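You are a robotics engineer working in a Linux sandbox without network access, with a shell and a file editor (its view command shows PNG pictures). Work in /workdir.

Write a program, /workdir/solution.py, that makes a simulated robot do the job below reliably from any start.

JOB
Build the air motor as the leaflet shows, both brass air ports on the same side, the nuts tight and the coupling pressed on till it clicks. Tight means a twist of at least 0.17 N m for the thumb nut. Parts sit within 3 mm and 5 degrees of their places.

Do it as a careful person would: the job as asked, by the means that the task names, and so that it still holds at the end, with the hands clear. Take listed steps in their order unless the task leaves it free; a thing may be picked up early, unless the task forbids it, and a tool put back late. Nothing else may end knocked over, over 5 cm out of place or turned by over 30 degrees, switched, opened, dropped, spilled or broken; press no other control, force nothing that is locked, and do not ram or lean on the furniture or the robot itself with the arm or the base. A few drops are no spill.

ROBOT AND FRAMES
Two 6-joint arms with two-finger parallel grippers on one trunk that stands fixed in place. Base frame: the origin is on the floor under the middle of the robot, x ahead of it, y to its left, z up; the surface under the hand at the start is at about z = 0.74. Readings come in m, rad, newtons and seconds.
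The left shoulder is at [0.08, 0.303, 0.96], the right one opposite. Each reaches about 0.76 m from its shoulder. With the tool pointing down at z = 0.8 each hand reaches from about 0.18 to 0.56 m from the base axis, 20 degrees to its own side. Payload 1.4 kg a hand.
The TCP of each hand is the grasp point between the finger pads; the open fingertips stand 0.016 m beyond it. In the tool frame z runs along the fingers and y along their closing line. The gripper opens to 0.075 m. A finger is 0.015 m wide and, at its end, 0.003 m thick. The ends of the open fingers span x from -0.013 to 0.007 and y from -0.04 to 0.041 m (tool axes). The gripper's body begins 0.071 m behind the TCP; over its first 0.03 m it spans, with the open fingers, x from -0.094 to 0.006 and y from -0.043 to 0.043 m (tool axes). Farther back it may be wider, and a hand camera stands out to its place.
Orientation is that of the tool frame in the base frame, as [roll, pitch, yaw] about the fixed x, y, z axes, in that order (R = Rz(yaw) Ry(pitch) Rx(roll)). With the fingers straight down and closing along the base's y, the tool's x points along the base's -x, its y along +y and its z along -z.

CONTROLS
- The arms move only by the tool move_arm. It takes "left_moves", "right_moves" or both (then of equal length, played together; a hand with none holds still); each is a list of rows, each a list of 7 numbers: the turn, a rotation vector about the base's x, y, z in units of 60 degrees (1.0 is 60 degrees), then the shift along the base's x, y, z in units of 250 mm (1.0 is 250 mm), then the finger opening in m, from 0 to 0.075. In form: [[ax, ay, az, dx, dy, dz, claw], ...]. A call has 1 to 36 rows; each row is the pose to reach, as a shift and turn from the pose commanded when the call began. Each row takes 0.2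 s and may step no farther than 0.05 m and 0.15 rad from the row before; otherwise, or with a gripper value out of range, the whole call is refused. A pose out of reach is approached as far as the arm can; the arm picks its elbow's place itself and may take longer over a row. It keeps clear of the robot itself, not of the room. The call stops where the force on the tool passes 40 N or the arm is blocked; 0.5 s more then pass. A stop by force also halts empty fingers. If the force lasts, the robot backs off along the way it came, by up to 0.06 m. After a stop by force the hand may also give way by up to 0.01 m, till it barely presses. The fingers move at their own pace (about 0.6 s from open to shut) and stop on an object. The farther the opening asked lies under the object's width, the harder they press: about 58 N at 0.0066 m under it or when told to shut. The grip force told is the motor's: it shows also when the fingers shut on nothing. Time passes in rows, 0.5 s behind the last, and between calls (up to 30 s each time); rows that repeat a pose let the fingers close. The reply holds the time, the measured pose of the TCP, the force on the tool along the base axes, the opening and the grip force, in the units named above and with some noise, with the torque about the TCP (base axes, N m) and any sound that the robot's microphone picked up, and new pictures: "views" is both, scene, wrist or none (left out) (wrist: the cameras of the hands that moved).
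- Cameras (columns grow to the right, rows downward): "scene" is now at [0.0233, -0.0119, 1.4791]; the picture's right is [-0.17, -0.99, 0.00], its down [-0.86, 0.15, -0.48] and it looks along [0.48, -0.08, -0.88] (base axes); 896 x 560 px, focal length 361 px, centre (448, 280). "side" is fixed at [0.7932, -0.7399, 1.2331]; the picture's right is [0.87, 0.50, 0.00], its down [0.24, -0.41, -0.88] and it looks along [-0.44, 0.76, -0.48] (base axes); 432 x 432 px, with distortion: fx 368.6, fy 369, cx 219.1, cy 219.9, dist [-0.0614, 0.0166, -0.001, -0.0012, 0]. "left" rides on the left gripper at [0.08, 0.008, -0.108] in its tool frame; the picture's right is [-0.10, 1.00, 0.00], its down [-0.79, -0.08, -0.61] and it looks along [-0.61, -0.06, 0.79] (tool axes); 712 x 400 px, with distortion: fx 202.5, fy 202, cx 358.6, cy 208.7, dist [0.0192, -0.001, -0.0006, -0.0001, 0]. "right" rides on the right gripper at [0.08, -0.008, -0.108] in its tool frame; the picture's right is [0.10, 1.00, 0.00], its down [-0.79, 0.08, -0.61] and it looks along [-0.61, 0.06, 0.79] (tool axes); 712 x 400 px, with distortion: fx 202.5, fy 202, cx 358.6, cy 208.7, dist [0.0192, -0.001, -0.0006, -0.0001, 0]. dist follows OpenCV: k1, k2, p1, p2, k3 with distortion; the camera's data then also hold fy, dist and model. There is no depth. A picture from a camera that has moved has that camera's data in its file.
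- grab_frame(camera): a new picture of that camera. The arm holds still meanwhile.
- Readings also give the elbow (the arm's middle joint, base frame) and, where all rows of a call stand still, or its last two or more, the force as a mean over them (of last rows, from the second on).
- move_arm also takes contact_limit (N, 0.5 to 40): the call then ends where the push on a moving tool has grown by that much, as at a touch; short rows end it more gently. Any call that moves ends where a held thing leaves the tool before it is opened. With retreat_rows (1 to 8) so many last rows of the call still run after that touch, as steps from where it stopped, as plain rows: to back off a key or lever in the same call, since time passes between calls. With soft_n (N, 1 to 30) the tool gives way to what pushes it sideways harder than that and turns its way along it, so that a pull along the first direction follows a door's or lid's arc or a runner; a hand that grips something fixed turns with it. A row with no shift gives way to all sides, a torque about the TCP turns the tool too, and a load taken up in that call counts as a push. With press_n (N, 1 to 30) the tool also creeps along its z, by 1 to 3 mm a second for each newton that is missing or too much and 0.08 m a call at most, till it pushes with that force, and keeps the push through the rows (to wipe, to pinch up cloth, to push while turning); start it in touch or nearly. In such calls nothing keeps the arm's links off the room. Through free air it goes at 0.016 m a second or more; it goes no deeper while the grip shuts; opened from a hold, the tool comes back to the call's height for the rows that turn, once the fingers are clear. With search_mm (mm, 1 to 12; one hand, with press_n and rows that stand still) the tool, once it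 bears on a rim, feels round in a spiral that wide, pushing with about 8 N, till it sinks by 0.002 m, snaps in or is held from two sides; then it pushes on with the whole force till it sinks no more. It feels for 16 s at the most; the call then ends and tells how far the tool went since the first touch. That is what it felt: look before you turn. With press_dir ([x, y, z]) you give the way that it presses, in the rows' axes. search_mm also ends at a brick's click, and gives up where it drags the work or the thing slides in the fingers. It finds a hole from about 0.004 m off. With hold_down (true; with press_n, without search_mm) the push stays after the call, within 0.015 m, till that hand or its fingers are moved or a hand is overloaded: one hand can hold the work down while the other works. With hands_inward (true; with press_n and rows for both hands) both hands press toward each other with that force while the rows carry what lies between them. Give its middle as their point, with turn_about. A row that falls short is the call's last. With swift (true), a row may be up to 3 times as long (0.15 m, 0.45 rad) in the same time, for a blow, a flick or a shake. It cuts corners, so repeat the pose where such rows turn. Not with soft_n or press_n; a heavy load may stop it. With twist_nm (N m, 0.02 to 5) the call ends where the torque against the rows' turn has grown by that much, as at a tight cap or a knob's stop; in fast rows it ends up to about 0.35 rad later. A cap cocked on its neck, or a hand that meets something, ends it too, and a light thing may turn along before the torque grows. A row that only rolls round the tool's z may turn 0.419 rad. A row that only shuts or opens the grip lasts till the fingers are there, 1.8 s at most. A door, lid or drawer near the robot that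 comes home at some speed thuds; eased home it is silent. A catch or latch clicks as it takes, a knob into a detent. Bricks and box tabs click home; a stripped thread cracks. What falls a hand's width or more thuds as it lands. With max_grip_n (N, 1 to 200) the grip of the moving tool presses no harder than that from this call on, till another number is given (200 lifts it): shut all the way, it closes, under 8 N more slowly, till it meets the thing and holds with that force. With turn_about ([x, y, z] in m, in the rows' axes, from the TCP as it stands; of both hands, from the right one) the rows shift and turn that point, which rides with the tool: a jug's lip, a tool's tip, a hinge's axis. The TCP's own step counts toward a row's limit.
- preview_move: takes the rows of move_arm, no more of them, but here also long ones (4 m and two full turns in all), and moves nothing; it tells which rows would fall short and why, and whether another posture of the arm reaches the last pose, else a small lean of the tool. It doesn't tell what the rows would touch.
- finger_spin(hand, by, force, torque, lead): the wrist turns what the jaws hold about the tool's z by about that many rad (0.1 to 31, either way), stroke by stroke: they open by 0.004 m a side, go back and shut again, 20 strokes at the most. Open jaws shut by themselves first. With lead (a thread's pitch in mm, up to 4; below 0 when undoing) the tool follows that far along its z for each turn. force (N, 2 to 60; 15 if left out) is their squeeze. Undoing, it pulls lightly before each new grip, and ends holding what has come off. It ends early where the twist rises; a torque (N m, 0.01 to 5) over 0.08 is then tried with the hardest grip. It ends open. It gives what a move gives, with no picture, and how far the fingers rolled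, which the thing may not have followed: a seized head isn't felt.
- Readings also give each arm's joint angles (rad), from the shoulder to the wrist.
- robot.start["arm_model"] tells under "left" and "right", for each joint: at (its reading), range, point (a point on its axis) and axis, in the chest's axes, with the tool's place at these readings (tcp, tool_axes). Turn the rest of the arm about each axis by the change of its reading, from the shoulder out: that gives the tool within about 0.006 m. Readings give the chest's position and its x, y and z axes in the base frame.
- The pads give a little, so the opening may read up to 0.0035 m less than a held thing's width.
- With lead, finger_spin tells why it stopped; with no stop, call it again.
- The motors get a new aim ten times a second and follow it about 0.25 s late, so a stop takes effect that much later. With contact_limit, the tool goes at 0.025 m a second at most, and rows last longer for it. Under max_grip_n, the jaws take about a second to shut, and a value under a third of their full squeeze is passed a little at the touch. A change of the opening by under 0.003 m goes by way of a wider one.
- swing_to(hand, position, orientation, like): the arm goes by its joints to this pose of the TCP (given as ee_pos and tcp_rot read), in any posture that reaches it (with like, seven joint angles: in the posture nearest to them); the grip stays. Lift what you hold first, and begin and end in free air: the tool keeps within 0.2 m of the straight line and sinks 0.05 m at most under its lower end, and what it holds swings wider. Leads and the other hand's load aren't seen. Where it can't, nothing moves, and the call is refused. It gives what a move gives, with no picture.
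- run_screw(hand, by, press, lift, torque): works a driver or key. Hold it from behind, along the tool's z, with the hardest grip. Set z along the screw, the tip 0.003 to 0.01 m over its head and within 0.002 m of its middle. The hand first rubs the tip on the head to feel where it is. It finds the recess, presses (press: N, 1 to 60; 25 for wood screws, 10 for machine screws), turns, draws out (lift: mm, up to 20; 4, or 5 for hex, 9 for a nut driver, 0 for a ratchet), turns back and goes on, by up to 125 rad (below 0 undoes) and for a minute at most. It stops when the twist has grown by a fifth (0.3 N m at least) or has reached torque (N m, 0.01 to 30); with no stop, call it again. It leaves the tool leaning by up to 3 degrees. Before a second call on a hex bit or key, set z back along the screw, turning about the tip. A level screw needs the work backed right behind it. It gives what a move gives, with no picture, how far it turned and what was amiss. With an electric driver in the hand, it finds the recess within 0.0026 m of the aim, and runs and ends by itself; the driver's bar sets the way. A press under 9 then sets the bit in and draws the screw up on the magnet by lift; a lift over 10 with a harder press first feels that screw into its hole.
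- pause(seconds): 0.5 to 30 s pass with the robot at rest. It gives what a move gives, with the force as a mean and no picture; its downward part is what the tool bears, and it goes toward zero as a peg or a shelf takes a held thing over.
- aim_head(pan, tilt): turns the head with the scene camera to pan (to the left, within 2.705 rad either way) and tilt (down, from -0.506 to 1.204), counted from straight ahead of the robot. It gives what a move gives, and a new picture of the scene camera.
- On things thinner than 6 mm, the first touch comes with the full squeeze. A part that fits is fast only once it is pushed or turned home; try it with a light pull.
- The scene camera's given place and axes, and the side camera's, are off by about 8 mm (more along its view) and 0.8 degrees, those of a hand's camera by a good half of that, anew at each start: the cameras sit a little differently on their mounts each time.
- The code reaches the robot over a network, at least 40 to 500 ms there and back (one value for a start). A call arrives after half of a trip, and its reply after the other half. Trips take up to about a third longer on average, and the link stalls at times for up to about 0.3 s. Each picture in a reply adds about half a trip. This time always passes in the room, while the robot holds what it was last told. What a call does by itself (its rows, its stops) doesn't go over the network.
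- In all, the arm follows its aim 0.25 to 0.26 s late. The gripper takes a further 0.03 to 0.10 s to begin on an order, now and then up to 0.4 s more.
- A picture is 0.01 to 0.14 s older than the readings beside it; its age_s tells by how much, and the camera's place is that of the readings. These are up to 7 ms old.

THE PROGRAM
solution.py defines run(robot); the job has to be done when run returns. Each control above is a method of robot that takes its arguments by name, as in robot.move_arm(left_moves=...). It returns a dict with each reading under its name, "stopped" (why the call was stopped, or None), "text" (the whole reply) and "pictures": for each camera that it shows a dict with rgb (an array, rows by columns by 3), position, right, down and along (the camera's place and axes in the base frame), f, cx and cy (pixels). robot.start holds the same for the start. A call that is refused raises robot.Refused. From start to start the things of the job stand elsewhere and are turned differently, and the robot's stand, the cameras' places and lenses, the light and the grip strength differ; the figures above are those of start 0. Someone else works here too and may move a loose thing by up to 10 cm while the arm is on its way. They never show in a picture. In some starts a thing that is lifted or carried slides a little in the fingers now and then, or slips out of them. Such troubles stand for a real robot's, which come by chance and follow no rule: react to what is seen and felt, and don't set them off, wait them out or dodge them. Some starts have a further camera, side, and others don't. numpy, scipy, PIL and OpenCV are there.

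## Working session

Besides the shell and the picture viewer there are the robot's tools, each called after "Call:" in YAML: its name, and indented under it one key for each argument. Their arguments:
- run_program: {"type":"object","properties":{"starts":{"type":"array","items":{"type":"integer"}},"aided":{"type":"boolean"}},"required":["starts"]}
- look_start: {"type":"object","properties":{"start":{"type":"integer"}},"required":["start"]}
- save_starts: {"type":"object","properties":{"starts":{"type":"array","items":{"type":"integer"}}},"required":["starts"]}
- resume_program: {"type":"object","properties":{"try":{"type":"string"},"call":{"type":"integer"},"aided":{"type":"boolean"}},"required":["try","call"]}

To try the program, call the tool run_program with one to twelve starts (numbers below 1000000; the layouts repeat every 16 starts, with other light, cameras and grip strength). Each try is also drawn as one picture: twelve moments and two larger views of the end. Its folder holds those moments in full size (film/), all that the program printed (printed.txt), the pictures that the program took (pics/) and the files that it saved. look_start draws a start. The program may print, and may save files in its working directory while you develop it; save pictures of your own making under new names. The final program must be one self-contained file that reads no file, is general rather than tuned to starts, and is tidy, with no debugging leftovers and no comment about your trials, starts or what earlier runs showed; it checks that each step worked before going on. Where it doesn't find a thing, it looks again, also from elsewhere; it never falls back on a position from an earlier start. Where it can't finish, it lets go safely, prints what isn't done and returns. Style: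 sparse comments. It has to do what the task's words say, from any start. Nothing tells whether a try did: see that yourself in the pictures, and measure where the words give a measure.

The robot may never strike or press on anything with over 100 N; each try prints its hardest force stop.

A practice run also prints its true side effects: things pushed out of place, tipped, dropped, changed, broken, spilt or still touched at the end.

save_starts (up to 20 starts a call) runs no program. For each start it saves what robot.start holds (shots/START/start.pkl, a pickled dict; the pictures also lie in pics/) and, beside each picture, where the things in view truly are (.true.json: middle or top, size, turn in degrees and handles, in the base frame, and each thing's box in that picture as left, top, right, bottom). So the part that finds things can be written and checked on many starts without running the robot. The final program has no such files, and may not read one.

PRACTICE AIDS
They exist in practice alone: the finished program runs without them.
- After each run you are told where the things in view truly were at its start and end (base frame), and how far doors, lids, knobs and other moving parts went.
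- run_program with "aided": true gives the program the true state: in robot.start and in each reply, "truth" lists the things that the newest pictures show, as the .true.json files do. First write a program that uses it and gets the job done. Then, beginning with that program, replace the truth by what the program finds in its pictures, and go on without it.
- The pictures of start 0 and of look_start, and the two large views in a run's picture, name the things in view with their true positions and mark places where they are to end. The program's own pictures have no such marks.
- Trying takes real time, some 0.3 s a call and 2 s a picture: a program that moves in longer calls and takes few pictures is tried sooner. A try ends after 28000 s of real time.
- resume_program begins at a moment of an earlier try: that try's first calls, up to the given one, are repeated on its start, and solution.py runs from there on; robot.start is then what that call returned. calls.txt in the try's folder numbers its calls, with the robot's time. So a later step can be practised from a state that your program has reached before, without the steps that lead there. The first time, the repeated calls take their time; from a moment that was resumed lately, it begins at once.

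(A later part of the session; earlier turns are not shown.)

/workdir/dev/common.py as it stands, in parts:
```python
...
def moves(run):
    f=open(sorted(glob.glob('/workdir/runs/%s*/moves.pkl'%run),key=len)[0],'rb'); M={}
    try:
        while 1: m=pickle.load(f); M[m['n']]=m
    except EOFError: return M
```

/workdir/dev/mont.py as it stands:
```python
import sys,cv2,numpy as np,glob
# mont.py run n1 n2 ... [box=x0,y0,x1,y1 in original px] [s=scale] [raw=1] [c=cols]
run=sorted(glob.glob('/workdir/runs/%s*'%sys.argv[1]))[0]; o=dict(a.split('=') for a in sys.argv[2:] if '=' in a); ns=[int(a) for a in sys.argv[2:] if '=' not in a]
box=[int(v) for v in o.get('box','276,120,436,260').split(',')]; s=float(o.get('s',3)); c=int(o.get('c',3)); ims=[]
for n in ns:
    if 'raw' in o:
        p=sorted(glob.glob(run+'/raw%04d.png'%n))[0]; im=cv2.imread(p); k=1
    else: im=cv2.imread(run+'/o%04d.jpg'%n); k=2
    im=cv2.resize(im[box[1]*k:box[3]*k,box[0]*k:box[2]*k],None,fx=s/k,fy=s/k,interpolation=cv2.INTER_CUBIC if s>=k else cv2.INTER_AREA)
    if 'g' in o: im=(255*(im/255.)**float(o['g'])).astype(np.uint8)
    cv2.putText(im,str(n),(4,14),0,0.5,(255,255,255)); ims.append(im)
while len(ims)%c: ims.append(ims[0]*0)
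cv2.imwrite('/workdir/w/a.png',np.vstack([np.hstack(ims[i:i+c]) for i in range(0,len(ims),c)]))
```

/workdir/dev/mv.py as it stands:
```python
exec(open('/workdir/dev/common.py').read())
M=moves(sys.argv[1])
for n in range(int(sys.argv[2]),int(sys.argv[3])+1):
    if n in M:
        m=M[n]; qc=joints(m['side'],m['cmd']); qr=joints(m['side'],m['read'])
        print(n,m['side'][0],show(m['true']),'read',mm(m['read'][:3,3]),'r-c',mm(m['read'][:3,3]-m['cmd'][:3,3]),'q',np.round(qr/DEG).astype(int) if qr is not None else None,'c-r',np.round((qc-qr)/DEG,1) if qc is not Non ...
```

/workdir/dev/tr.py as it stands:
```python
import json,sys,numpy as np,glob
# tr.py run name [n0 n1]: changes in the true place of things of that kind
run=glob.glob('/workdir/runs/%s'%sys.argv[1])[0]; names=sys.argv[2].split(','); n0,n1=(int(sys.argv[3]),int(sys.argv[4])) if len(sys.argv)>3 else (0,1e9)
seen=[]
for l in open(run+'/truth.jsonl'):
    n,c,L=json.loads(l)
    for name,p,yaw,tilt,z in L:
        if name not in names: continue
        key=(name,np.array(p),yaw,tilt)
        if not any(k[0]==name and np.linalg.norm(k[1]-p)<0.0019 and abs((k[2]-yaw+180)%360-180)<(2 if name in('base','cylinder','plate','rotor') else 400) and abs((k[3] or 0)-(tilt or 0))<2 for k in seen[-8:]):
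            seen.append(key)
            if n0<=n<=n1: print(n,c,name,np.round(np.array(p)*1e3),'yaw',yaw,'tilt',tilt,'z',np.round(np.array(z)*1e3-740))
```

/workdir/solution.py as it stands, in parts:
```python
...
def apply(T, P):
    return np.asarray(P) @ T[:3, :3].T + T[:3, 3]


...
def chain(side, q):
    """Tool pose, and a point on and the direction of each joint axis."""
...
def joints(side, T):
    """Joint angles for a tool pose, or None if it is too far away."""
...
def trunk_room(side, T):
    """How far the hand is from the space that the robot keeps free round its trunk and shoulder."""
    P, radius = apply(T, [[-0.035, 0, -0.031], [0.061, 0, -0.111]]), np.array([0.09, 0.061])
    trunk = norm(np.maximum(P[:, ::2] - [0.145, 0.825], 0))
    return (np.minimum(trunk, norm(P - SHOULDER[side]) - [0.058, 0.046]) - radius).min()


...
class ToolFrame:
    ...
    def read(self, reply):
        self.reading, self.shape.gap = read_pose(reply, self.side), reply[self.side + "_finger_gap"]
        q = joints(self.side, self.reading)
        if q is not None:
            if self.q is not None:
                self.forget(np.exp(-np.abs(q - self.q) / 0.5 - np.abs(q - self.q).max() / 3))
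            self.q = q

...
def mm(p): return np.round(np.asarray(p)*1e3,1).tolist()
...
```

View /workdir/w/b.png

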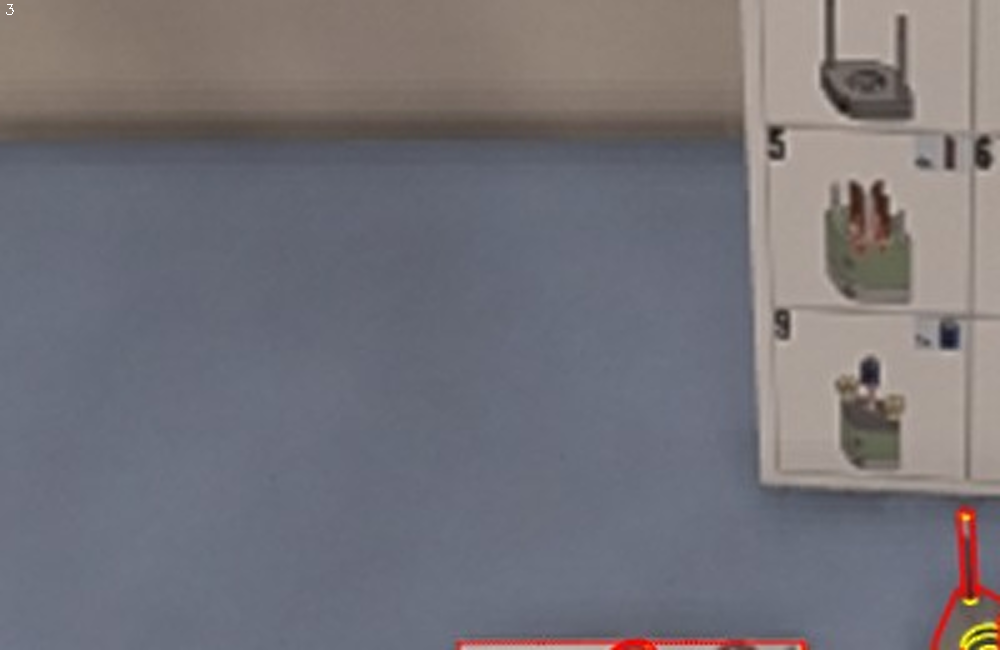

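```bash
cd /workdir; python3 dev/mont.py 033_start20 3 box=310,235,450,305 s=6 c=1
```

```text
(no output)
```

View /workdir/w/a.png

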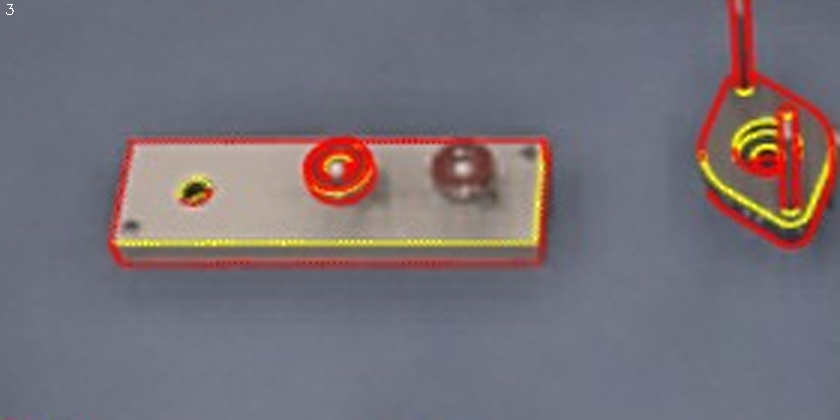

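```bash
cd /workdir; grep -n "TROUBLE\|STEP\|MOVED\|FOUND" runs/033_start30/dev.log | cut -c1-200; awk '/STEP the rotor/{f=1} f' runs/033_start30/dev.log | head -70 | cut -c1-280
```

```text
36:  23   55.6 STEP placing the base
40:  29   66.7 TROUBLE a pose is out of reach
55:  58  117.1 STEP the lower bearing
72:  91  173.9 STEP the cylinder
94: 123  234.4 STEP the rotor
119: 168  330.5 TROUBLE the rotor does not go in
149: 223  445.8 TROUBLE the rotor does not go in
179: 278  561.7 TROUBLE the rotor does not go in
 123  234.4 STEP the rotor
 123  234.4 PICK rotor left 0.69 [426.1, 266.9, 810.8] yaw 179.3 lean 179.8 [340.8, -17.6, 818.3] yaw 150.3 lean 180.0
 125  242.0   look l 0.7s plat 0.84/0.96/1 nut 0.89/0.80/0 bear 0.80/0.53/0 roto* 0.71/0.47/2  | drot [-0.7, 0.7, 0.1, 0.0, 0.1, 0.0] Ero[-1.0, -1.9, -0.6] z0-77 y0
 128  246.4   look l 0.5s plat 0.83/0.96/1 nut 0.89/0.82/1 roto* 0.70/0.31/1 bear 0.77/0.43/0  | drot [0.1, -0.0, -0.3, -0.0, 0.0, -0.0] Ero[-1.0, -2.0, -0.6] z0-77 y0
 130  250.4   at grip [-1.1, -0.4, 0.2]
 132  251.6   look l 0.5s plat 0.79/0.98/2 roto* 0.68/0.25/2 nut 0.88/0.84/0 bear 0.78/0.40/0  | drot [0.4, 0.1, 0.0, -0.1, -0.0, 0.0] Ero[-1.1, -2.0, -0.6] z0-77 y0
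 133  254.0   closed rotor 0.0094
 135  255.8   look l 1.2s plat 0.83/0.96/3 nut 0.90/0.82/0 roto* 0.71/0.22/1 vane 0.92/0.60/0  | drot [-0.2, -0.2, -0.0, -0.3, 0.1, 0.1] Ero[-0.7, -1.1, 0.4] z20-97 y0
 137  261.3   look l 0.8s plat 0.85/0.47/2 bear 0.86/0.45/2 cyli* 0.73/0.40/9 bear 0.58/0.45/1 roto* 0.83/0.28/0 base* 0.64/0.06/1  | drot [-0.0, -0.1, 0.0, -0.1, 0.0, -0.2] Ero[-0.8, -2.6, 0.2] z94-172 y0 Eba[0.0, -2.4, -0.0] z0-82 y1
 141  267.4   look l 0.8s plat 0.85/0.55/0 cyli* 0.74/0.41/3 bear 0.84/0.38/0 coup 0.86/0.62/0 roto* 0.83/0.39/0 base* 0.60/0.05/2  | drot [0.0, -0.0, 0.1, -0.0, -0.1, -0.0] Ero[-0.9, -2.4, 0.3] z49-126 y0 Eba[0.0, -2.7, -0.0] z0-82 y1
 145  272.9   look l 0.5s plat 0.88/0.53/2 cyli* 0.75/0.40/2 bear 0.85/0.41/2 coup 0.87/0.64/1 roto* 0.84/0.41/0 base* 0.63/0.05/2  | drot [0.0, 0.0, 0.0, -0.0, -0.0, -0.0] Ero[-0.8, -2.7, -0.1] z51-129 y-1 Eba[-0.0, -2.8, -0.0] z0-82 y1
 147  277.1   lined up [-0.8, 0.6, -1.2] read-cmd [-0.1, 1.8, -5.9] F [-0.5, -0.1, -1.9] Tq [-0.08, 0.0, -0.05] gap 0.0094
 148  279.1   lower rotor 33.0 [2.5, -2.9, 38.8] read-cmd [1.1, 0.5, -0.5] F [2.4, -3.0, 0.8] Tq [-0.01, -0.01, -0.03] gap 0.0094
 149  284.1   wiggle 2.0 [2.6, -1.6, 38.2] read-cmd [2.1, -0.1, 4.1] F [-0.9, 0.8, 0.4] Tq [0.04, -0.09, 0.0] gap 0.0094
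 150  289.1   wiggle 4.0 [3.3, -1.9, 38.2] read-cmd [2.9, -0.4, 4.1] F [2.0, -1.5, 1.8] Tq [0.04, -0.03, -0.04] gap 0.0094
 154  293.3   look l 0.8s plat 0.86/0.54/0 cyli* 0.73/0.40/1 bear 0.84/0.41/2 coup 0.86/0.62/0 roto* 0.83/0.41/0 base* 0.62/0.06/1  | drot [0.1, -0.0, 0.0, -0.1, -0.1, -0.0] Ero[-0.9, -2.5, 0.1] z51-128 y-0 Eba[-0.3, -2.9, -0.0] z0-82 y1
 156  297.8   lined up [0.1, -0.4, -0.7] read-cmd [0.4, 2.9, -5.2] F [0.1, -0.6, -1.8] Tq [-0.03, -0.03, -0.02] gap 0.0094
 157  299.8   lower rotor 33.0 [1.7, -1.6, 38.8] read-cmd [1.1, 1.8, 0.4] F [4.1, -4.5, 2.6] Tq [0.06, -0.05, 0.01] gap 0.0094
 158  304.8   wiggle 2.0 [1.3, -1.3, 38.4] read-cmd [1.8, 0.3, 4.2] F [0.0, -0.2, 1.6] Tq [-0.03, -0.1, -0.04] gap 0.0094
 159  309.9   wiggle 4.0 [1.9, -1.2, 38.4] read-cmd [2.2, 0.4, 4.2] F [1.2, -2.2, 1.0] Tq [0.03, -0.06, -0.04] gap 0.0094
 163  314.0   look l 1.0s plat 0.86/0.54/1 cyli* 0.73/0.40/0 bear 0.83/0.41/0 coup 0.86/0.63/0 roto* 0.82/0.41/0 base* 0.61/0.06/1  | drot [0.0, 0.0, 0.0, -0.0, -0.1, -0.0] Ero[-0.4, -3.2, 0.1] z53-130 y-0 Eba[-0.3, -2.9, -0.0] z0-82 y1
 165  318.6   lined up [0.2, -0.5, 0.9] read-cmd [-0.9, 2.2, -6.0] F [1.1, -1.3, -2.9] Tq [-0.06, 0.02, -0.01] gap 0.0094
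 166  320.4   lower rotor 33.0 [1.6, -1.7, 38.8] read-cmd [-0.1, 1.1, 0.4] F [1.4, -1.3, 0.6] Tq [-0.01, -0.07, -0.02] gap 0.0094
 167  325.4   wiggle 2.0 [2.0, -1.2, 38.1] read-cmd [1.5, 0.0, 4.0] F [-1.0, 0.8, 2.0] Tq [0.01, -0.04, -0.01] gap 0.0094
 168  330.5   wiggle 4.0 [2.7, -0.8, 38.1] read-cmd [1.9, 0.2, 3.9] F [-3.4, 3.0, 0.7] Tq [-0.03, -0.09, 0.0] gap 0.0094
 168  330.5 TROUBLE the rotor does not go in
 168  330.5 CHECKPOINT 168 trouble
 171  336.6   look l 0.7s plat 0.78/0.77/0 cyli 0.89/0.86/1 nut 0.89/0.74/1 roto* 0.75/0.29/0  | drot [-0.0, 0.0, -0.0, 0.0, 0.1, 0.0] Ero[-0.5, -2.6, 0.4] z26-104 t1 y-0
 174  340.9   look l 0.8s plat 0.80/0.76/1 cyli 0.89/0.86/0 nut 0.90/0.75/0 roto* 0.68/0.29/0  | drot [-0.0, 0.0, 0.0, 0.0, 0.0, -0.0] Ero[-1.3, -2.3, 0.5] z7-84 t1 y-1
 176  345.2   set down [-0.5, 0.1, 0.4] read-cmd [2.5, 1.0, 2.3] F [-1.3, 1.0, 1.0] Tq [-0.06, -0.05, 0.0] gap 0.0094
 180  349.4   look l 2.6s plat 0.77/0.77/1 cyli 0.88/0.85/0 roto* 0.73/0.44/1 nut 0.89/0.73/0  | drot [-0.1, 0.4, -0.2, -0.0, -0.1, 0.4] Ero[-0.7, -2.2, -0.4] z0-77 y0
 182  355.6   look h 1.7s cyli 0.92/0.70/1 plat* 0.94/0.87/0 bear* 0.83/0.53/0 bear 0.72/0.20/0 nut* 0.86/0.68/0 nut* 0.90/0.69/0 roto* 0.83/0.31/0 coup* 0.92/0.52/0 base* 0.85/0.08/1 vane 0.86/0.34/0 vane* 0.93/0.46/0 vane* 0.89/0.38/0 vane* 0.90/0.34/0 vane* 0.94/0.32/0  | dpla
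 182  355.6 PICK rotor left 0.68 [361.4, 200.8, 811.0] yaw 165.4 lean 180.0 [340.3, -18.2, 818.3] yaw 149.8 lean 179.9
 184  362.0   look l 0.6s plat 0.79/0.78/1 cyli 0.88/0.85/0 roto* 0.71/0.52/0 nut 0.90/0.73/0  | drot [-0.9, -0.5, -0.3, -0.0, 0.1, -0.1] Ero[-0.7, -2.2, -0.4] z0-77 y0
 187  366.4   look l 0.8s plat 0.79/0.77/4 cyli 0.89/0.85/0 roto* 0.71/0.34/1 nut 0.90/0.73/0  | drot [0.6, 0.3, -0.3, -0.0, -0.1, 0.1] Ero[-0.7, -2.2, -0.4] z0-77 y0
 189  370.7   at grip [-0.3, -0.0, 0.2]
 191  371.9   look l 0.6s plat 0.79/0.77/1 cyli 0.89/0.86/1 roto* 0.70/0.27/1 nut 0.90/0.75/0  | drot [0.3, -0.1, 0.1, -0.1, -0.0, 0.0] Ero[-0.7, -2.1, -0.4] z0-77 y0
 192  374.4   closed rotor 0.0096
 194  376.0   look l 0.7s plat 0.78/0.77/0 cyli 0.89/0.86/1 nut 0.90/0.74/0 roto* 0.74/0.27/1  | drot [-0.1, -0.2, -0.0, -0.3, -0.1, 0.3] Ero[-0.5, -2.3, 0.5] z22-99 y-0
 196  381.2   look l 1.1s plat 0.84/0.48/1 bear 0.84/0.45/0 cyli* 0.74/0.42/3 bear 0.55/0.45/0 roto* 0.85/0.26/0 base* 0.61/0.07/1  | drot [-0.1, -0.1, 0.0, -0.1, 0.0, -0.2] Ero[-0.6, -2.7, 0.6] z95-173 t1 y-1 Eba[-0.3, -3.0, -0.0] z0-82 y1
 200  387.4   look l 0.8s plat 0.87/0.54/0 cyli* 0.72/0.41/1 bear 0.82/0.37/3 coup 0.86/0.62/1 roto* 0.81/0.39/0 base* 0.60/0.04/1  | drot [0.0, -0.0, 0.0, -0.0, -0.1, -0.0] Ero[-0.5, -3.0, 0.1] z52-129 y-0 Eba[-0.4, -3.0, -0.0] z0-82 y1
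 202  391.9   lined up [-0.5, 0.7, -0.5] read-cmd [0.2, 0.9, -4.1] F [0.1, -0.4, -3.0] Tq [-0.02, 0.02, -0.01] gap 0.0096
 203  393.9   lower rotor 33.0 [2.1, -2.1, 38.9] read-cmd [0.9, 0.5, 1.7] F [2.1, -2.6, 0.3] Tq [0.01, -0.07, -0.02] gap 0.0096
 204  398.9   wiggle 2.0 [2.2, -1.3, 38.7] read-cmd [2.1, -0.6, 4.5] F [1.6, -2.3, 1.7] Tq [0.02, -0.03, -0.07] gap 0.0096
 205  404.0   wiggle 4.0 [2.3, -1.5, 38.7] read-cmd [2.4, -0.7, 4.5] F [2.0, -2.6, 1.3] Tq [0.05, -0.05, 0.0] gap 0.0096
 209  408.2   look l 0.9s plat 0.87/0.55/5 cyli* 0.73/0.41/1 bear 0.83/0.41/0 coup 0.85/0.63/0 roto* 0.83/0.39/0 base* 0.61/0.05/1  | drot [0.1, -0.0, 0.1, -0.1, -0.1, -0.0] Ero[-1.0, -2.7, -0.5] z52-129 y-0 Eba[-0.8, -2.9, -0.0] z0-82 y1
 211  412.8   lined up [-0.8, 0.4, -0.5] read-cmd [0.5, 1.8, -4.6] F [-0.4, 0.7, -2.2] Tq [-0.04, 0.05, 0.0] gap 0.0096
 212  414.8   lower rotor 33.0 [2.6, -2.0, 38.7] read-cmd [1.7, 1.2, 1.1] F [3.3, -2.1, 2.1] Tq [0.07, -0.01, -0.02] gap 0.0096
 213  419.8   wiggle 2.0 [2.6, -0.8, 38.4] read-cmd [2.8, 0.1, 4.2] F [-0.4, 0.1, 0.6] Tq [-0.01, -0.08, -0.01] gap 0.0096
 214  424.9   wiggle 4.0 [2.9, -0.9, 38.4] read-cmd [2.9, 0.1, 4.2] F [2.0, -1.2, 2.1] Tq [0.03, -0.08, -0.04] gap 0.0096
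 218  429.1   look l 2.1s plat 0.87/0.55/0 cyli* 0.74/0.40/0 bear 0.83/0.41/3 coup 0.86/0.63/0 roto* 0.83/0.39/0 base* 0.62/0.05/0  | drot [0.1, -0.0, 0.1, -0.0, -0.1, -0.0] Ero[-0.6, -3.3, -0.3] z51-128 y-0 Eba[-0.6, -2.9, -0.0] z0-82 y1
 220  433.9   lined up [-0.2, 0.0, 0.2] read-cmd [0.4, 2.0, -5.9] F [0.6, -1.4, -2.4] Tq [0.02, 0.04, 0.04] gap 0.0096
 221  435.7   lower rotor 33.0 [1.8, -1.0, 38.9] read-cmd [1.1, 1.8, 0.2] F [1.8, -2.2, 1.4] Tq [0.01, -0.08, 0.02] gap 0.0096
 222  440.8   wiggle 2.0 [1.3, -0.6, 38.5] read-cmd [1.8, 0.6, 4.3] F [-2.2, 2.1, -0.6] Tq [-0.02, -0.11, -0.03] gap 0.0096
 223  445.8   wiggle 4.0 [1.3, -1.1, 38.6] read-cmd [2.1, -0.2, 4.4] F [1.6, -0.3, 1.3] Tq [0.0, -0.06, 0.0] gap 0.0096
 223  445.8 TROUBLE the rotor does not go in
 223  445.8 CHECKPOINT 223 trouble
 226  451.9   look l 0.8s plat 0.79/0.77/0 cyli 0.89/0.85/0 nut 0.90/0.74/0 roto* 0.75/0.28/1  | drot [0.0, 0.0, -0.0, 0.0, 0.0, 0.0] Ero[-1.4, -2.1, 0.1] z26-103 t1 y-1
 229  456.3   look l 1.5s plat 0.79/0.77/0 cyli 0.90/0.85/0 nut 0.90/0.76/0 roto* 0.68/0.27/0  | drot [-0.0, 0.0, 0.0, 0.0, 0.0, 0.0] Ero[-1.1, -2.0, 0.6] z7-84 t1 y-1
 231  460.5   set down [-0.9, -0.8, 0.2] read-cmd [3.1, 1.6, 2.4] F [-1.6, 1.4, 1.3] Tq [-0.01, -0.03, 0.02] gap 0.0096
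 235  464.7   look l 1.4s plat 0.80/0.77/0 cyli 0.89/0.86/0 roto* 0.73/0.44/1 nut 0.90/0.75/0  | drot [-0.3, 0.8, 0.0, -0.0, -0.1, 0.3] Ero[-0.5, -1.9, -0.4] z0-77 y-0
 237  471.0   look h 2.0s cyli 0.92/0.69/0 plat* 0.94/0.87/0 bear* 0.83/0.53/0 bear 0.70/0.21/0 nut* 0.86/0.68/0 nut* 0.89/0.69/0 roto* 0.88/0.31/1 coup* 0.92/0.52/0 base* 0.85/0.07/0 vane 0.86/0.34/0 vane* 0.93/0.46/0 vane* 0.89/0.38/0 vane* 0.90/0.33/0 vane* 0.94/0.33/0  | dpla
 237  471.0 PICK rotor left 0.69 [361.6, 202.0, 811.0] yaw 165.7 lean 180.0 [340.0, -18.0, 818.3] yaw 149.7 lean 179.9
 239  477.6   look l 0.7s plat 0.80/0.78/0 cyli 0.89/0.85/1 roto* 0.72/0.50/1 nut 0.91/0.74/0  | drot [-0.2, -0.7, -0.4, -0.0, -0.0, 0.0] Ero[-0.5, -2.1, -0.4] z0-77 y-0
 242  482.0   look l 0.7s plat 0.79/0.77/0 cyli 0.88/0.85/1 roto* 0.66/0.36/1 nut 0.89/0.75/0  | drot [-0.2, -0.4, -0.1, -0.0, -0.0, -0.0] Ero[-0.5, -2.1, -0.4] z0-77 y-0
 244  486.3   at grip [0.2, 0.1, -0.4]
 246  487.5   look l 0.8s plat 0.79/0.77/7 cyli 0.89/0.86/1 roto* 0.69/0.26/1 nut 0.91/0.75/0  | drot [0.7, 0.4, -0.0, -0.0, -0.1, 0.1] Ero[-0.5, -2.1, -0.4] z0-77 y-0
 247  490.1   closed rotor 0.0092
 249  491.7   look l 0.7s plat 0.79/0.77/1 cyli 0.89/0.86/1 nut 0.90/0.74/0 roto* 0.76/0.25/0  | drot [-0.1, -0.1, -0.0, -0.2, 0.0, 0.3] Ero[-0.8, -1.8, 0.0] z22-99 y0
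 251  496.9   look l 1.5s plat 0.85/0.50/1 bear 0.86/0.45/0 cyli* 0.76/0.42/1 bear 0.58/0.44/1 roto* 0.86/0.25/0 base* 0.63/0.06/1  | drot [-0.1, -0.1, 0.0, -0.1, 0.0, -0.2] Ero[-0.7, -2.5, -0.1] z95-172 t1 y-0 Eba[-0.6, -3.0, -0.0] z0-82 y1
```

```bash
cd /workdir; awk '$1>=23 && $1<=34' runs/033_start30/dev.log | cut -c1-250 | tail -8; echo; grep -n "TROUBLE\|STEP\|MOVED\|FOUND" runs/033_start26/dev.log | cut -c1-200; n=$(grep -n TROUBLE runs/033_start26/dev.log | head -1 | cut -d: -f1); sed -n "$((n-22)),$((n+12))p" runs/033_start26/dev.log | cut -c1-300
```

```text
  23   55.6     vane [519.9, -143.0, 746.0] yaw 0.3 lean 0.4 port 0 Eva[-0.0, -2.9, 0.5] z6-45 y0
  23   55.6     vane [519.8, -103.1, 746.0] yaw 0.3 lean 0.8 port 0 Eva[-0.2, -2.8, 0.5] z6-45 y0
  23   55.6 STEP placing the base
  23   55.6 PICK base left 0.42 [493.8, 74.8, 761.0] yaw 157.6 lean 179.8 [340.0, -20.0, 761.0] yaw 123.0 lean 180.0
  26   62.3   look l 0.3s bear 0.72/0.45/9 bear 0.73/0.47/2 base* 0.78/0.80/6 nut 0.87/0.83/3  | dbas [-6.0, -2.1, 2.3, -0.3, 0.2, -0.3] Eba[-0.8, -2.9, -0.0] z0-82 y-1
  29   66.7   look l 0.6s bear 0.73/0.39/4 bear 0.71/0.43/1 nut 0.89/0.86/3 base* 0.69/0.43/4  | dbas [0.6, 0.8, -1.4, 0.1, -0.0, 0.1] Eba[-0.8, -2.9, -0.0] z0-82 y-1
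  29   66.7 TROUBLE a pose is out of reach
  29   66.7 CHECKPOINT 29 trouble

37:  27   66.9 STEP placing the base
50:  50  109.5 STEP the lower bearing
66:  82  163.7 STEP the cylinder
88: 114  223.6 STEP the rotor
108: 144  276.9 STEP vane 1
126: 168  320.1 TROUBLE the vane sticks
132: 181  340.9 TROUBLE the vane did not stay where it was put
135: 186  351.6   FOUND vane [343.3, 197.8, 740.0] yaw -60.4 lean 0.0 -> [329.1, 190.2, 740.0] yaw 120.3 lean 0.1 1.03
139: 190  362.1 TROUBLE the vane is not to be seen
 140  272.8   home [-0.2, -0.9, 1.7] read-cmd [2.6, -4.1, 6.9] F [-2.1, 0.7, 1.9] Tq [-0.01, -0.09, 0.02] gap 0.0094
 144  276.9   look l 0.6s plat 0.90/0.93/0 cyli* 0.84/0.52/1 coup 0.90/0.63/0 nut 0.93/0.78/0 roto* 0.83/0.45/0 base* 0.77/0.19/1  | drot [0.3, 0.2, -0.9, -0.3, -0.1, -0.4] Ero[2.4, -1.0, -1.1] z7-84 y-1 Eba[1.8, -1.3, -0.0] z0-82 y-1
 144  276.9 INSPECT rotor True [0.1, -0.2, -1.0] yaw -90.2 lean 0.3
 144  276.9 CHECKPOINT 144 after the rotor
 144  276.9 STEP vane 1
 144  276.9 PICK vane left 3.54 [610.9, 110.4, 792.5] yaw -142.8 lean 141.9 [316.2, 0.7, 818.6] yaw 173.6 lean 142.0
 146  283.0   look l 0.5s nut 0.93/0.81/0 vane 0.82/0.12/2 vane 0.94/0.66/0 vane* 0.93/0.60/0  | dvan [1.0, 0.5, -0.2, -0.0, -0.1, 0.1] Eva[3.7, -3.7, 0.5] z6-45 y-1
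 149  287.3   look l 0.5s nut 0.91/0.82/0 vane 0.82/0.10/2 vane 0.93/0.66/0 vane* 0.94/0.50/0  | dvan [-0.1, -0.2, -0.2, -0.1, -0.1, 0.0] Eva[3.6, -3.8, 0.5] z6-45 y-1
 151  291.4   at grip [0.1, -0.2, 1.4]
 153  292.6   look l 0.5s nut 0.87/0.81/1 vane 0.80/0.09/1 vane 0.96/0.67/0 vane* 0.95/0.50/0  | dvan [0.0, 0.0, 0.3, -0.0, -0.1, 0.0] Eva[3.6, -3.8, 0.5] z6-45 y-1
 154  295.0   closed vane 0.0019
 156  296.7   look l 0.8s nut 0.90/0.82/0 vane 0.81/0.13/2 vane 0.92/0.67/0 vane* 0.97/0.42/0  | dvan [0.2, -0.1, 0.1, -0.1, -0.2, -0.0] Eva[4.3, -3.5, -0.6] z25-64 t1 y-1
 158  302.1   look l 2.1s cyli* 0.94/0.77/1 plat 0.91/0.89/0 coup 0.92/0.67/0 nut 0.92/0.61/1 base* 0.86/0.03/1 roto* 0.89/0.29/1 vane* 0.97/0.40/0  | dvan [-0.0, 0.0, -0.1, 0.0, 0.1, -0.0] Eva[2.2, -0.9, 0.1] z97-136 t1 y-0 Eba[2.0, -1.4, -0.0] z0-82 y-1
 162  308.4   look l 1.9s cyli* 0.93/0.81/0 plat 0.93/0.87/0 coup 0.90/0.69/0 nut 0.91/0.60/0 base* 0.88/0.06/1 roto* 0.88/0.20/0 vane* 0.91/0.67/0  | dvan [0.1, -0.0, 0.0, 0.0, -0.0, -0.0] Eva[2.5, -1.3, 0.0] z61-100 y-0 Eba[2.0, -1.5, 0.0] z0-82 y-1
 164  313.3   lined up [-0.4, -0.2, 0.0] read-cmd [1.4, 0.5, 2.7] F [-0.4, 0.1, 1.5] Tq [0.02, -0.01, -0.01] gap 0.0019
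 165  315.4   lower vane 33.5 [0.2, -0.3, 33.7] read-cmd [1.3, 0.1, 2.8] F [0.7, -0.1, 0.8] Tq [0.04, -0.02, -0.02] gap 0.0019
 166  317.1   <move_arm> ["left hand out of reach, approached as far as the arm can: row 4 (row 4: the arm would meet the robot's body; short by 0.004 m and 0.0 rad)"]
 166  317.1   lower vane 26.0 [0.4, 0.1, 29.8] read-cmd [1.5, 0.4, 6.4] F [-1.0, 2.3, 0.2] Tq [-0.03, 0.01, -0.02] gap 0.0019
 167  318.1   <move_arm> ["left hand out of reach, approached as far as the arm can: row 1 (row 1: the arm would meet the robot's body; short by 0.005 m and 0.017 rad)"]
 167  318.1   wiggle 2.0 [0.2, -0.1, 29.8] read-cmd [5.2, -2.5, 9.8] F [-0.2, 0.4, 0.8] Tq [0.01, -0.01, -0.04] gap 0.0019
 168  320.1   <move_arm> ["left hand out of reach, approached as far as the arm can: row 5 (row 5: the arm would meet the robot's body; short by 0.003 m and 0.017 rad)"]
 168  320.1   wiggle 4.0 [-0.7, -0.2, 28.5] read-cmd [4.5, -2.6, 8.6] F [-0.9, 2.5, 0.4] Tq [-0.05, 0.01, -0.04] gap 0.0019
 168  320.1 TROUBLE the vane sticks
 168  320.1 CHECKPOINT 168 trouble
 172  328.2   look l 1.9s plat 0.94/0.80/0 coup 0.91/0.68/0 cyli 0.88/0.79/0 vane* 0.98/0.36/0  | dvan [-0.0, 0.0, -0.0, -0.0, 0.0, -0.0] Eva[3.9, -1.8, -0.1] z25-64 t1 y-0
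 175  332.4   look l 0.9s plat 0.95/0.68/0 coup 0.91/0.69/0 cyli 0.84/0.81/0 vane* 0.98/0.34/0  | dvan [0.0, 0.0, -0.0, -0.0, -0.0, -0.0] Eva[3.6, -1.8, -0.7] z6-45 t1 y-0
 177  336.8   set down [-2.3, 1.3, 0.2] read-cmd [2.5, -1.2, 1.5] F [0.2, 1.0, 2.6] Tq [0.02, 0.02, -0.03] gap 0.0019
 181  340.9   look l 0.6s plat 0.94/0.81/0 coup 0.93/0.68/0 nut 0.93/0.74/1 MISS vane | dvan [-0.1, 0.4, 0.2, -0.0, -0.0, 0.1] Eva[18.9, 6.0, 18.5] z0-3 t90 y1
 181  340.9 TROUBLE the vane did not stay where it was put
 181  340.9 CHECKPOINT 181 trouble
 186  351.6   look h 2.1s plat* 0.89/0.88/0 cyli 0.93/0.60/2 bear* 0.89/0.57/0 coup* 0.91/0.50/0 nut* 0.93/0.63/0 nut* 0.91/0.65/0 roto 0.91/0.44/0 bear 0.91/0.33/0 base* 0.90/0.20/0 vane* 0.89/0.44/0 vane* 0.90/0.37/0 vane* 0.91/0.38/0 MISS vane | dpla [-0.0, 0.1, 0.1, 0.1, 0.0, 0.0] Epl[4.2, -2.8,
 186  351.6   FOUND vane [343.3, 197.8, 740.0] yaw -60.4 lean 0.0 -> [329.1, 190.2, 740.0] yaw 120.3 lean 0.1 1.03
 186  351.6   look h 0.4s vane* 0.74/0.54/0  | dvan [-0.0, 0.2, 0.0, 0.0, -0.0, 0.2] Eva[5.0, -1.9, 18.5] z0-3 t90 y1
 188  357.0   look l 0.7s cyli 0.90/0.75/0 plat 0.91/0.89/1 coup 0.92/0.66/0 nut 0.86/0.49/0 base 0.82/0.06/1 MISS vane | dvan [-0.3, 0.4, -0.2, -0.0, -0.0, -0.1] Eva[5.0, -1.9, 18.5] z0-3 t90 y1
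 190  362.1   look l 1.2s plat 0.91/0.94/0 bear 0.89/0.44/0 coup 0.91/0.66/0 nut 0.89/0.70/0 vane 0.89/0.36/0 MISS vane | dvan [-0.4, 0.3, 0.2, 0.1, 0.0, -0.1] Eva[5.0, -1.9, 18.5] z0-3 t90 y1
```

```bash
cd /workdir; grep -n "TROUBLE\|STEP\|MOVED\|FOUND" runs/033_start23/dev.log | cut -c1-200; n=$(grep -n TROUBLE runs/033_start23/dev.log | head -1 | cut -d: -f1); sed -n "$((n-18)),$((n+2))p" runs/033_start23/dev.log | cut -c1-300
```

```text
40:  33   75.1 STEP placing the base
53:  56  113.6 STEP the lower bearing
69:  88  164.8 STEP the cylinder
91: 120  219.2 STEP the rotor
112: 151  274.3 STEP vane 1
127: 176  324.8 TROUBLE the vane sticks
150: 217  394.4 STEP vane 2
176: 262  479.6 STEP vane 3
202: 307  564.0 STEP vane 4
227: 351  643.1 STEP turning the vanes in
237: 367  674.6 STEP turning the vanes in
247: 382  702.1 STEP the end plate
269: 415  764.7 STEP the upper bearing
287: 450  827.9 STEP starting nut 1
290: 453  838.1 TROUBLE the nut is not where it was
293: 458  848.0   FOUND nut [478.3, -292.2, 740.0] yaw 0.0 lean 0.1 -> [522.5, -289.5, 740.0] yaw 0.0 lean 0.0 0.91
297: 462  858.0 TROUBLE the nut is not to be seen
302: 469  873.5 TROUBLE the nut is not where it was
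 151  274.3   look l 0.6s cyli* 0.71/0.47/2 roto* 0.81/0.41/1 nut 0.83/0.65/2 base* 0.66/0.17/2 vane 0.89/0.62/1 vane 0.93/0.61/0  | drot [-1.1, -1.6, 0.6, -0.4, 0.4, -0.4] Ero[2.0, 1.6, 0.2] z7-84 y0 Eba[2.4, 1.6, 0.0] z0-82 y0
 151  274.3 INSPECT rotor True [-0.2, 0.1, 0.3] yaw -89.9 lean 0.4
 151  274.3 CHECKPOINT 151 after the rotor
 151  274.3 STEP vane 1
 151  274.3 PICK vane right 1.95 [516.2, -99.0, 789.8] yaw 179.6 lean 149.7 [319.4, 1.6, 815.9] yaw -179.9 lean 150.0
 154  284.5   look r 0.4s nut 0.87/0.90/1 nut 0.83/0.76/1 coup 0.83/0.60/0 vane* 0.96/0.38/1  | dvan [0.2, -2.4, -0.0, 0.1, 0.2, -0.1] Eva[2.3, 0.5, 0.5] z6-45 y-1
 157  288.3   look r 0.6s nut 0.87/0.78/0 nut 0.84/0.91/0 coup 0.80/0.63/1 vane* 0.93/0.30/0  | dvan [-0.2, 0.2, 0.4, 0.1, 0.0, 0.2] Eva[2.3, 0.5, 0.5] z6-45 y-0
 159  291.8   at grip [-1.6, -0.7, 0.3]
 161  293.0   look r 0.5s nut 0.88/0.78/0 coup 0.84/0.62/1 vane 0.72/0.07/1 vane* 0.95/0.35/0  | dvan [-0.0, 0.2, 0.2, 0.1, -0.0, 0.2] Eva[2.3, 0.5, 0.5] z6-45 y-0
 162  295.1   closed vane 0.0017
 164  296.7   look r 0.4s nut 0.86/0.77/0 nut 0.84/0.91/1 coup 0.85/0.62/0 vane* 0.97/0.48/0  | dvan [-0.3, -0.1, -0.1, -0.0, 0.2, 0.1] Eva[2.7, -0.1, -0.1] z26-66 t1 y-1
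 166  301.1   look r 0.7s cyli* 0.90/0.73/1 plat 0.86/0.91/1 bear 0.81/0.39/0 nut 0.86/0.71/0 base* 0.81/0.03/2 roto* 0.89/0.30/0 vane* 0.94/0.39/0  | dvan [0.0, 0.0, 0.0, 0.0, -0.0, 0.0] Eva[1.8, 1.8, 0.4] z96-135 y0 Eba[2.2, 1.5, 0.0] z0-82 y-0
 170  306.6   look r 1.3s cyli* 0.88/0.77/0 plat 0.87/0.90/1 bear 0.83/0.27/0 nut 0.86/0.72/0 base* 0.81/0.05/2 roto* 0.88/0.20/1 vane* 0.71/0.80/0  | dvan [0.1, 0.0, 0.0, 0.0, -0.0, 0.0] Eva[1.5, 1.5, 0.4] z61-100 y-0 Eba[2.1, 1.6, 0.0] z0-82 y-0
 172  310.9   lined up [-0.2, -0.2, -0.3] read-cmd [0.7, 0.7, 2.8] F [-0.7, 1.1, 1.0] Tq [-0.03, 0.0, 0.02] gap 0.0017
 173  312.9   lower vane 33.5 [-0.0, 0.6, 35.4] read-cmd [0.4, 0.8, 4.6] F [0.5, -0.8, 2.1] Tq [-0.04, 0.07, -0.01] gap 0.0017
 174  314.8   lower vane 26.0 [1.2, 0.5, 34.8] read-cmd [1.4, 0.8, 11.5] F [-2.2, -1.7, 6.0] Tq [-0.09, 0.0, 0.01] gap 0.0017
 175  319.8   wiggle 2.0 [0.7, -0.1, 34.1] read-cmd [4.3, 3.1, 13.9] F [-2.3, -1.5, 6.2] Tq [-0.06, -0.02, -0.05] gap 0.0017
 176  324.8   wiggle 4.0 [0.4, -0.1, 33.9] read-cmd [4.1, 3.1, 13.7] F [-2.2, 0.3, 6.1] Tq [-0.13, -0.08, -0.04] gap 0.0017
 176  324.8 TROUBLE the vane sticks
 176  324.8 CHECKPOINT 176 trouble
 179  331.8   look r 0.7s plat 0.91/0.94/1 nut 0.86/0.91/2 vane 0.82/0.24/0 vane* 0.97/0.43/0  | dvan [0.0, -0.0, -0.0, -0.0, -0.0, 0.0] Eva[1.5, 0.5, 0.3] z27-66 t1 y0
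```

```bash
cd /workdir; cat dev/common.py; grep -l "robot's body" runs/*/dev.log | head -20; grep -h "robot's body" runs/03*/dev.log | cut -c1-200 | head; python3 dev/mv.py 033_start26 162 168; grep -rn "trunk" dev/*.py | cut -c1-160 | head
```

```text
import sys,pickle,json,glob,time,os
import numpy as np
np.set_printoptions(precision=3,suppress=True,linewidth=170)
for f in sorted(glob.glob('/workdir/src/*.py')): exec(compile(open(f).read(),f,'exec'))
exec(compile(open('/workdir/dev/util.py').read(),'util','exec'))
def moves(run):
    f=open(sorted(glob.glob('/workdir/runs/%s*/moves.pkl'%run),key=len)[0],'rb'); M={}
    try:
        while 1: m=pickle.load(f); M[m['n']]=m
    except EOFError: return M
runs/011_start9/dev.log
runs/033_start26/dev.log
 166  317.1   <move_arm> ["left hand out of reach, approached as far as the arm can: row 4 (row 4: the arm would meet the robot's body; short by 0.004 m and 0.0 rad)"]
 167  318.1   <move_arm> ["left hand out of reach, approached as far as the arm can: row 1 (row 1: the arm would meet the robot's body; short by 0.005 m and 0.017 rad)"]
 168  320.1   <move_arm> ["left hand out of reach, approached as far as the arm can: row 5 (row 5: the arm would meet the robot's body; short by 0.003 m and 0.017 rad)"]
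163 l [316.4, 0.4, 844.0] yaw 179.7 lean 142.2 read [317.3, 5.0, 843.2] r-c [1.2, 0.3, 3.1] q [-58  21 116  21  32  51] c-r [-0.1  0.3  0.4 -0.6 -0.2  0.1] [0.8, 0.2, -0.7] 
164 l [316.4, 0.4, 841.6] yaw 179.8 lean 142.2 read [317.3, 5.0, 840.8] r-c [1.4, 0.5, 2.7] q [-58  21 116  21  32  51] c-r [-0.2  0.3  0.3 -0.4 -0.1  0.1] [-0.4, 0.1, 1.5] 
165 l [316.1, -0.1, 834.2] yaw 179.9 lean 142.1 read [316.9, 4.5, 833.5] r-c [1.3, 0.1, 2.8] q [-58  22 117  19  32  51] c-r [-0.1  0.3  0.1 -0.2 -0.2  0. ] [0.7, -0.1, 0.8] 
166 l [316.3, 0.2, 830.3] yaw 179.9 lean 142.1 read [317.1, 4.8, 829.6] r-c [1.5, 0.4, 6.4] q [-58  23 117  18  32  51] c-r [-0.2  0.8  0.5 -1.2 -0.2  0. ] [-1.0, 2.3, 0.2] 
167 l [316.1, 0.0, 830.3] yaw 179.9 lean 142.1 read [316.9, 4.6, 829.6] r-c [5.2, -2.5, 9.8] q [-58  23 117  18  32  51] c-r [-0.1  0.9  0.7 -0.5 -0.9 -0. ] [-0.2, 0.4, 0.8] 
168 l [315.4, -0.1, 829.1] yaw -179.0 lean 142.4 read [316.2, 4.5, 828.4] r-c [4.5, -2.6, 8.6] q [-58  23 117  19  32  53] c-r [-0.1  0.7  0.9 -0.9 -0.9 -1.2] [-0.9, 2.5, 0.4] 
dev/t11.py:1:_tr=trunk_room
dev/t11.py:2:def trunk_room(side,T): return _tr(side,T)+0.003
dev/t12.py:1:_tr=trunk_room
dev/t12.py:2:def trunk_room(side,T): return _tr(side,T)+0.003
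dev/t17.py:1:_tr=trunk_room
dev/t17.py:2:def trunk_room(side,T): return _tr(side,T)+0.003
```

```bash
cd /workdir; cat > dev/q1.py <<'E'
exec(open('/workdir/dev/common.py').read())
M=moves('033_start26')
for n in (164,165,166,167,168):
    m=M[n]
    for k in ('cmd','read'):
        T=m[k]; P=apply(T,[[-0.035, 0, -0.031], [0.061, 0, -0.111]])
        print(n,k,mm(T[:3,3]),'room %.1f'%(trunk_room('left',T)*1e3),mm(P), 'wrist',mm(chain('left',joints('left',T))[1][3:5]))
E
python3 dev/q1.py; grep -ln "preview_move" dev/*.py runs/*/solution.py; grep -h "robot's body" runs/011_start9/dev.log | cut -c1-200 | head -5
```

```text
164 cmd [315.9, 4.5, 838.1] room 21.8 [[324.2, 3.7, 884.2], [199.3, 3.2, 887.6]] wrist [[232.9, 24.5, 1064.7], [247.5, 1.2, 996.0]]
164 read [317.3, 5.0, 840.8] room 24.4 [[325.5, 4.1, 886.8], [200.6, 3.4, 889.9]] wrist [[233.8, 24.8, 1067.1], [248.5, 1.5, 998.4]]
165 cmd [315.6, 4.4, 830.7] room 16.1 [[323.9, 3.5, 876.7], [199.0, 3.1, 880.1]] wrist [[232.7, 24.4, 1057.2], [247.2, 1.1, 988.5]]
165 read [316.9, 4.5, 833.5] room 18.5 [[325.0, 3.7, 879.5], [200.1, 3.0, 882.4]] wrist [[233.0, 24.8, 1059.6], [247.8, 1.3, 991.0]]
166 cmd [315.6, 4.4, 823.2] room 11.0 [[323.9, 3.5, 869.2], [199.0, 3.0, 872.6]] wrist [[232.6, 24.3, 1049.7], [247.2, 1.1, 981.0]]
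166 read [317.1, 4.8, 829.6] room 16.0 [[325.2, 4.0, 875.6], [200.3, 3.1, 878.6]] wrist [[233.4, 24.7, 1055.8], [248.2, 1.3, 987.2]]
167 cmd [311.7, 7.1, 819.8] room 8.1 [[320.9, 5.7, 865.7], [196.1, 5.7, 871.5]] wrist [[232.6, 24.5, 1048.2], [246.5, 2.4, 978.9]]
167 read [316.9, 4.6, 829.6] room 15.9 [[325.0, 3.8, 875.6], [200.1, 2.9, 878.6]] wrist [[233.3, 24.5, 1055.8], [248.0, 1.1, 987.2]]
168 cmd [311.7, 7.1, 819.8] room 8.1 [[320.9, 5.7, 865.7], [196.1, 5.7, 871.5]] wrist [[232.6, 24.5, 1048.2], [246.5, 2.4, 978.9]]
168 read [316.2, 4.5, 828.4] room 15.0 [[324.5, 4.0, 874.4], [199.6, 1.2, 877.9]] wrist [[233.6, 23.5, 1055.2], [247.9, 0.7, 986.3]]
dev/t16.py
dev/t9.py
runs/009_start1/solution.py
runs/009_start12/solution.py
runs/009_start2/solution.py
runs/016_start12/solution.py
runs/027_start12/solution.py
  18   30.6   <move_arm> ["right hand out of reach, approached as far as the arm can: row 11 (row 11: the arm would meet the robot's body; short by 0.022 m and 0.035 rad)"]
  19   31.5   <move_arm> ["right hand out of reach, approached as far as the arm can: row 1 (row 1: the arm would meet the robot's body; short by 0.036 m and 0.052 rad)"]
  22   35.3   <move_arm> ["right hand out of reach, approached as far as the arm can: row 3 (row 3: the arm would meet the robot's body; short by 0.005 m and 0.0 rad)"]
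  23   38.5   <move_arm> ["right hand out of reach, approached as far as the arm can: row 12 (row 12: the arm would meet the robot's body; short by 0.006 m and 0.0 rad)"]
```

```bash
cd /workdir; cat dev/t16.py; echo ----; cat dev/t9.py; ls runs/016_start12 runs/027_start12; head -c 1500 runs/016_start12/printed.txt; head -c 1000 runs/027_start12/printed.txt
```

```text
def run(robot):
    job=begin(robot); L,R=job.arms; out=[]
    def row(arm,T): return [*(rotvec(T[:3,:3]@arm.command[:3,:3].T)/(60*DEG)).tolist(),*((T[:3,3]-arm.command[:3,3])/0.25).tolist(),0.03]
    for tl,yl in [(0,-90),(0,-45),(0,0),(0,45),(0,-135),(25,-90),(25,-45),(45,-90),(45,-60),(45,-30),(60,-90),(60,-60),(-15,45)]:
        for tr,yr,z in [(45,90,0.785),(55,90,0.785),(55,60,0.785),(55,30,0.785),(55,0,0.785),(65,90,0.84),(0,90,0.84),(0,0,0.84)]:
            A=pose(tool_axes(yl*DEG,tl*DEG),[0.36,0.02,0.84]); B=pose(tool_axes(yr*DEG,tr*DEG),[0.36,-0.02,z])
            ok=[slack(joints(s,T)) for s,T in(('left',A),('right',B))]
            ls=[row(L,shifted(A,[0,d,0])) for d in(0.13,0)]; rs=[row(R,shifted(B,[0,-d,0])) for d in(0.13,0)]
            try: t=robot.preview_move(left_moves=ls,right_moves=rs)['text']
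            except robot.Refused as e: t='REF '+str(e)
            out.append((A,B,t)); note(tl,yl,'|',tr,yr,z,np.round(ok,2),t[:330].replace('\n',' '))
    pickle.dump(out,open('prev.pkl','wb'))
----
def run(robot):
    job=begin(robot); arm=job.right; rng=np.random.default_rng(0); out=[]
    while len(out)<450:
        T=pose(tool_axes(rng.uniform(-110,130)*DEG,rng.uniform(-15,60)*DEG),[rng.uniform(0.2,0.36),rng.uniform(-0.4,0.2),rng.uniform(0.76,0.95)])
        q=joints('right',T)
        if slack(q)<0.03: continue
        W=chain('right',q)[1][3]
        if W[0]>0.26: continue
        row=[*(rotvec(T[:3,:3]@arm.command[:3,:3].T)/(60*DEG)).tolist(),*((T[:3,3]-arm.command[:3,3])/0.25).tolist(),0.05]
        try: t=robot.preview_move(right_moves=[row])['text']
        except robot.Refused as e: t='REF '+str(e)
        out.append((T,q,t))
    pickle.dump(out,open('prev.pkl','wb'))
runs/016_start12:
calls.txt
dev.log
film
film.png
pics
prev.pkl
printed.txt
solution.py

runs/027_start12:
calls.txt
dev.log
film
film.png
pics
prev.pkl
printed.txt
solution.py
```

```bash
cd /workdir; grep -n "TROUBLE\|MOVED\|FOUND\|stopped" runs/033_start18/dev.log | cut -c1-250; awk '/STEP the coupling/{f=1} f' runs/033_start18/dev.log | grep -v "^ \+File\|^ \+[a-z~^]" | head -50 | cut -c1-300;  python3 dev/tr.py 033_start18 coupling
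```

```text
65:  80  140.1   MOVED bearing bearing [0.1, -1.8, 0.0, -0.0, -0.0, 0.8] 1.03 > 1.01
82: 113  193.2   MOVED cylinder cylinder [-1.5, -1.5, -0.1, -0.0, 0.1, 0.3] 1.26 > 1.24
85: 117  197.3   MOVED cylinder cylinder [1.0, 1.7, 0.1, 0.0, 0.1, -0.4] 1.26 > 1.26
291: 455  755.5 TROUBLE the nut is not where it was
294: 460  766.5   FOUND nut [634.1, 15.0, 739.9] yaw -0.0 lean 0.1 -> [642.5, 70.7, 740.0] yaw 0.0 lean 0.0 1.17
305: 476  791.7 TROUBLE the motor is not where it was
418: 723 1377.7   <move_arm> ['stopped in row 3 (right hand): the torque grew by the amount asked; the commanded pose is now the measured one']
454: 766 1442.5   <move_arm> ['stopped in row 2 (right hand): the torque grew by the amount asked; the commanded pose is now the measured one']
472: 798 1494.1   MOVED base cylinder [-1.4, -1.6, 0.1, 0.0, -0.0, -0.4] 1.30 > 1.28
494: 843 1564.6   <move_arm> ['stopped in row 9 (left hand): the torque grew by the amount asked; the commanded pose is now the measured one']
508: 868 1606.2   MOVED coupling coupling [10.2, 1.3, 0.1, 0.0, -0.0, 0.1] 1.07 > 0.22
510: 868 1606.2 TROUBLE the coupling is not where it was
512: 871 1610.7   <move_arm> ['stops so far: 1, the hardest at 40 N', 'stopped in row 4 (left hand): the force on the tool passed its limit at 40 N (the readings are from after the stop); the commanded pose is now the measured one']
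513: 871 1610.7 TROUBLE the left arm was stopped: stopped in row 4 (left hand): the force on the tool passed its limit at 40 N (the readings are from after the stop); the commanded pose is now the measured one
517: 874 1614.0   <move_arm> ['stops so far: 2, the hardest at 40 N', 'stopped in row 3 (left hand): the force on the tool passed its limit at 40 N (the readings are from after the stop); the commanded pose is now the measured one']
518: 874 1614.0 TROUBLE the left arm was stopped: stopped in row 3 (left hand): the force on the tool passed its limit at 40 N (the readings are from after the stop); the commanded pose is now the measured one
539:    raise Trouble("the %s arm was stopped: %s" % (self.side, reply["stopped"]))
540:<run_path>.Trouble: the left arm was stopped: stopped in row 3 (left hand): the force on the tool passed its limit at 40 N (the readings are from after the stop); the commanded pose is now the measured one
 865 1600.0 STEP the coupling
 865 1600.0 PICK coupling left 0.89 [612.5, 290.1, 766.1] yaw -75.0 lean 180.0 [341.5, -0.6, 846.5] yaw 78.0 lean 179.9
 868 1606.2   MOVED coupling coupling [10.2, 1.3, 0.1, 0.0, -0.0, 0.1] 1.07 > 0.22
 868 1606.2   look l 0.3s coup* 0.79/0.57/3  | dcou [10.2, 1.3, 0.2, 0.0, -0.0, 0.0] Eco[15.4, -3.7, 0.1] z0-32
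 868 1606.2 TROUBLE the coupling is not where it was
 868 1606.2 CHECKPOINT 868 trouble
 871 1610.7   <move_arm> ['stops so far: 1, the hardest at 40 N', 'stopped in row 4 (left hand): the force on the tool passed its limit at 40 N (the readings are from after the stop); the commanded pose is now the measured one']
 871 1610.7 TROUBLE the left arm was stopped: stopped in row 4 (left hand): the force on the tool passed its limit at 40 N (the readings are from after the stop); the commanded pose is now the measured one
 871 1610.7 CHECKPOINT 871 trouble
 872 1611.7   <move_arm> ['stops so far: 1, the hardest at 40 N']
 873 1612.8   <move_arm> ['stops so far: 1, the hardest at 40 N']
 874 1614.0   <move_arm> ['stops so far: 2, the hardest at 40 N', 'stopped in row 3 (left hand): the force on the tool passed its limit at 40 N (the readings are from after the stop); the commanded pose is now the measured one']
 874 1614.0 TROUBLE the left arm was stopped: stopped in row 3 (left hand): the force on the tool passed its limit at 40 N (the readings are from after the stop); the commanded pose is now the measured one
 874 1614.0 CHECKPOINT 874 trouble
 874 1614.0 FAILED Traceback (most recent call last):
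<run_path>.Trouble: the left arm was stopped: stopped in row 3 (left hand): the force on the tool passed its limit at 40 N (the readings are from after the stop); the commanded pose is now the measured one

 874 1614.0 CHECKPOINT 874 trouble
1 3.1 coupling [607. 295. 756.] yaw -59.0 tilt 0 z [ 0. 32.]
```

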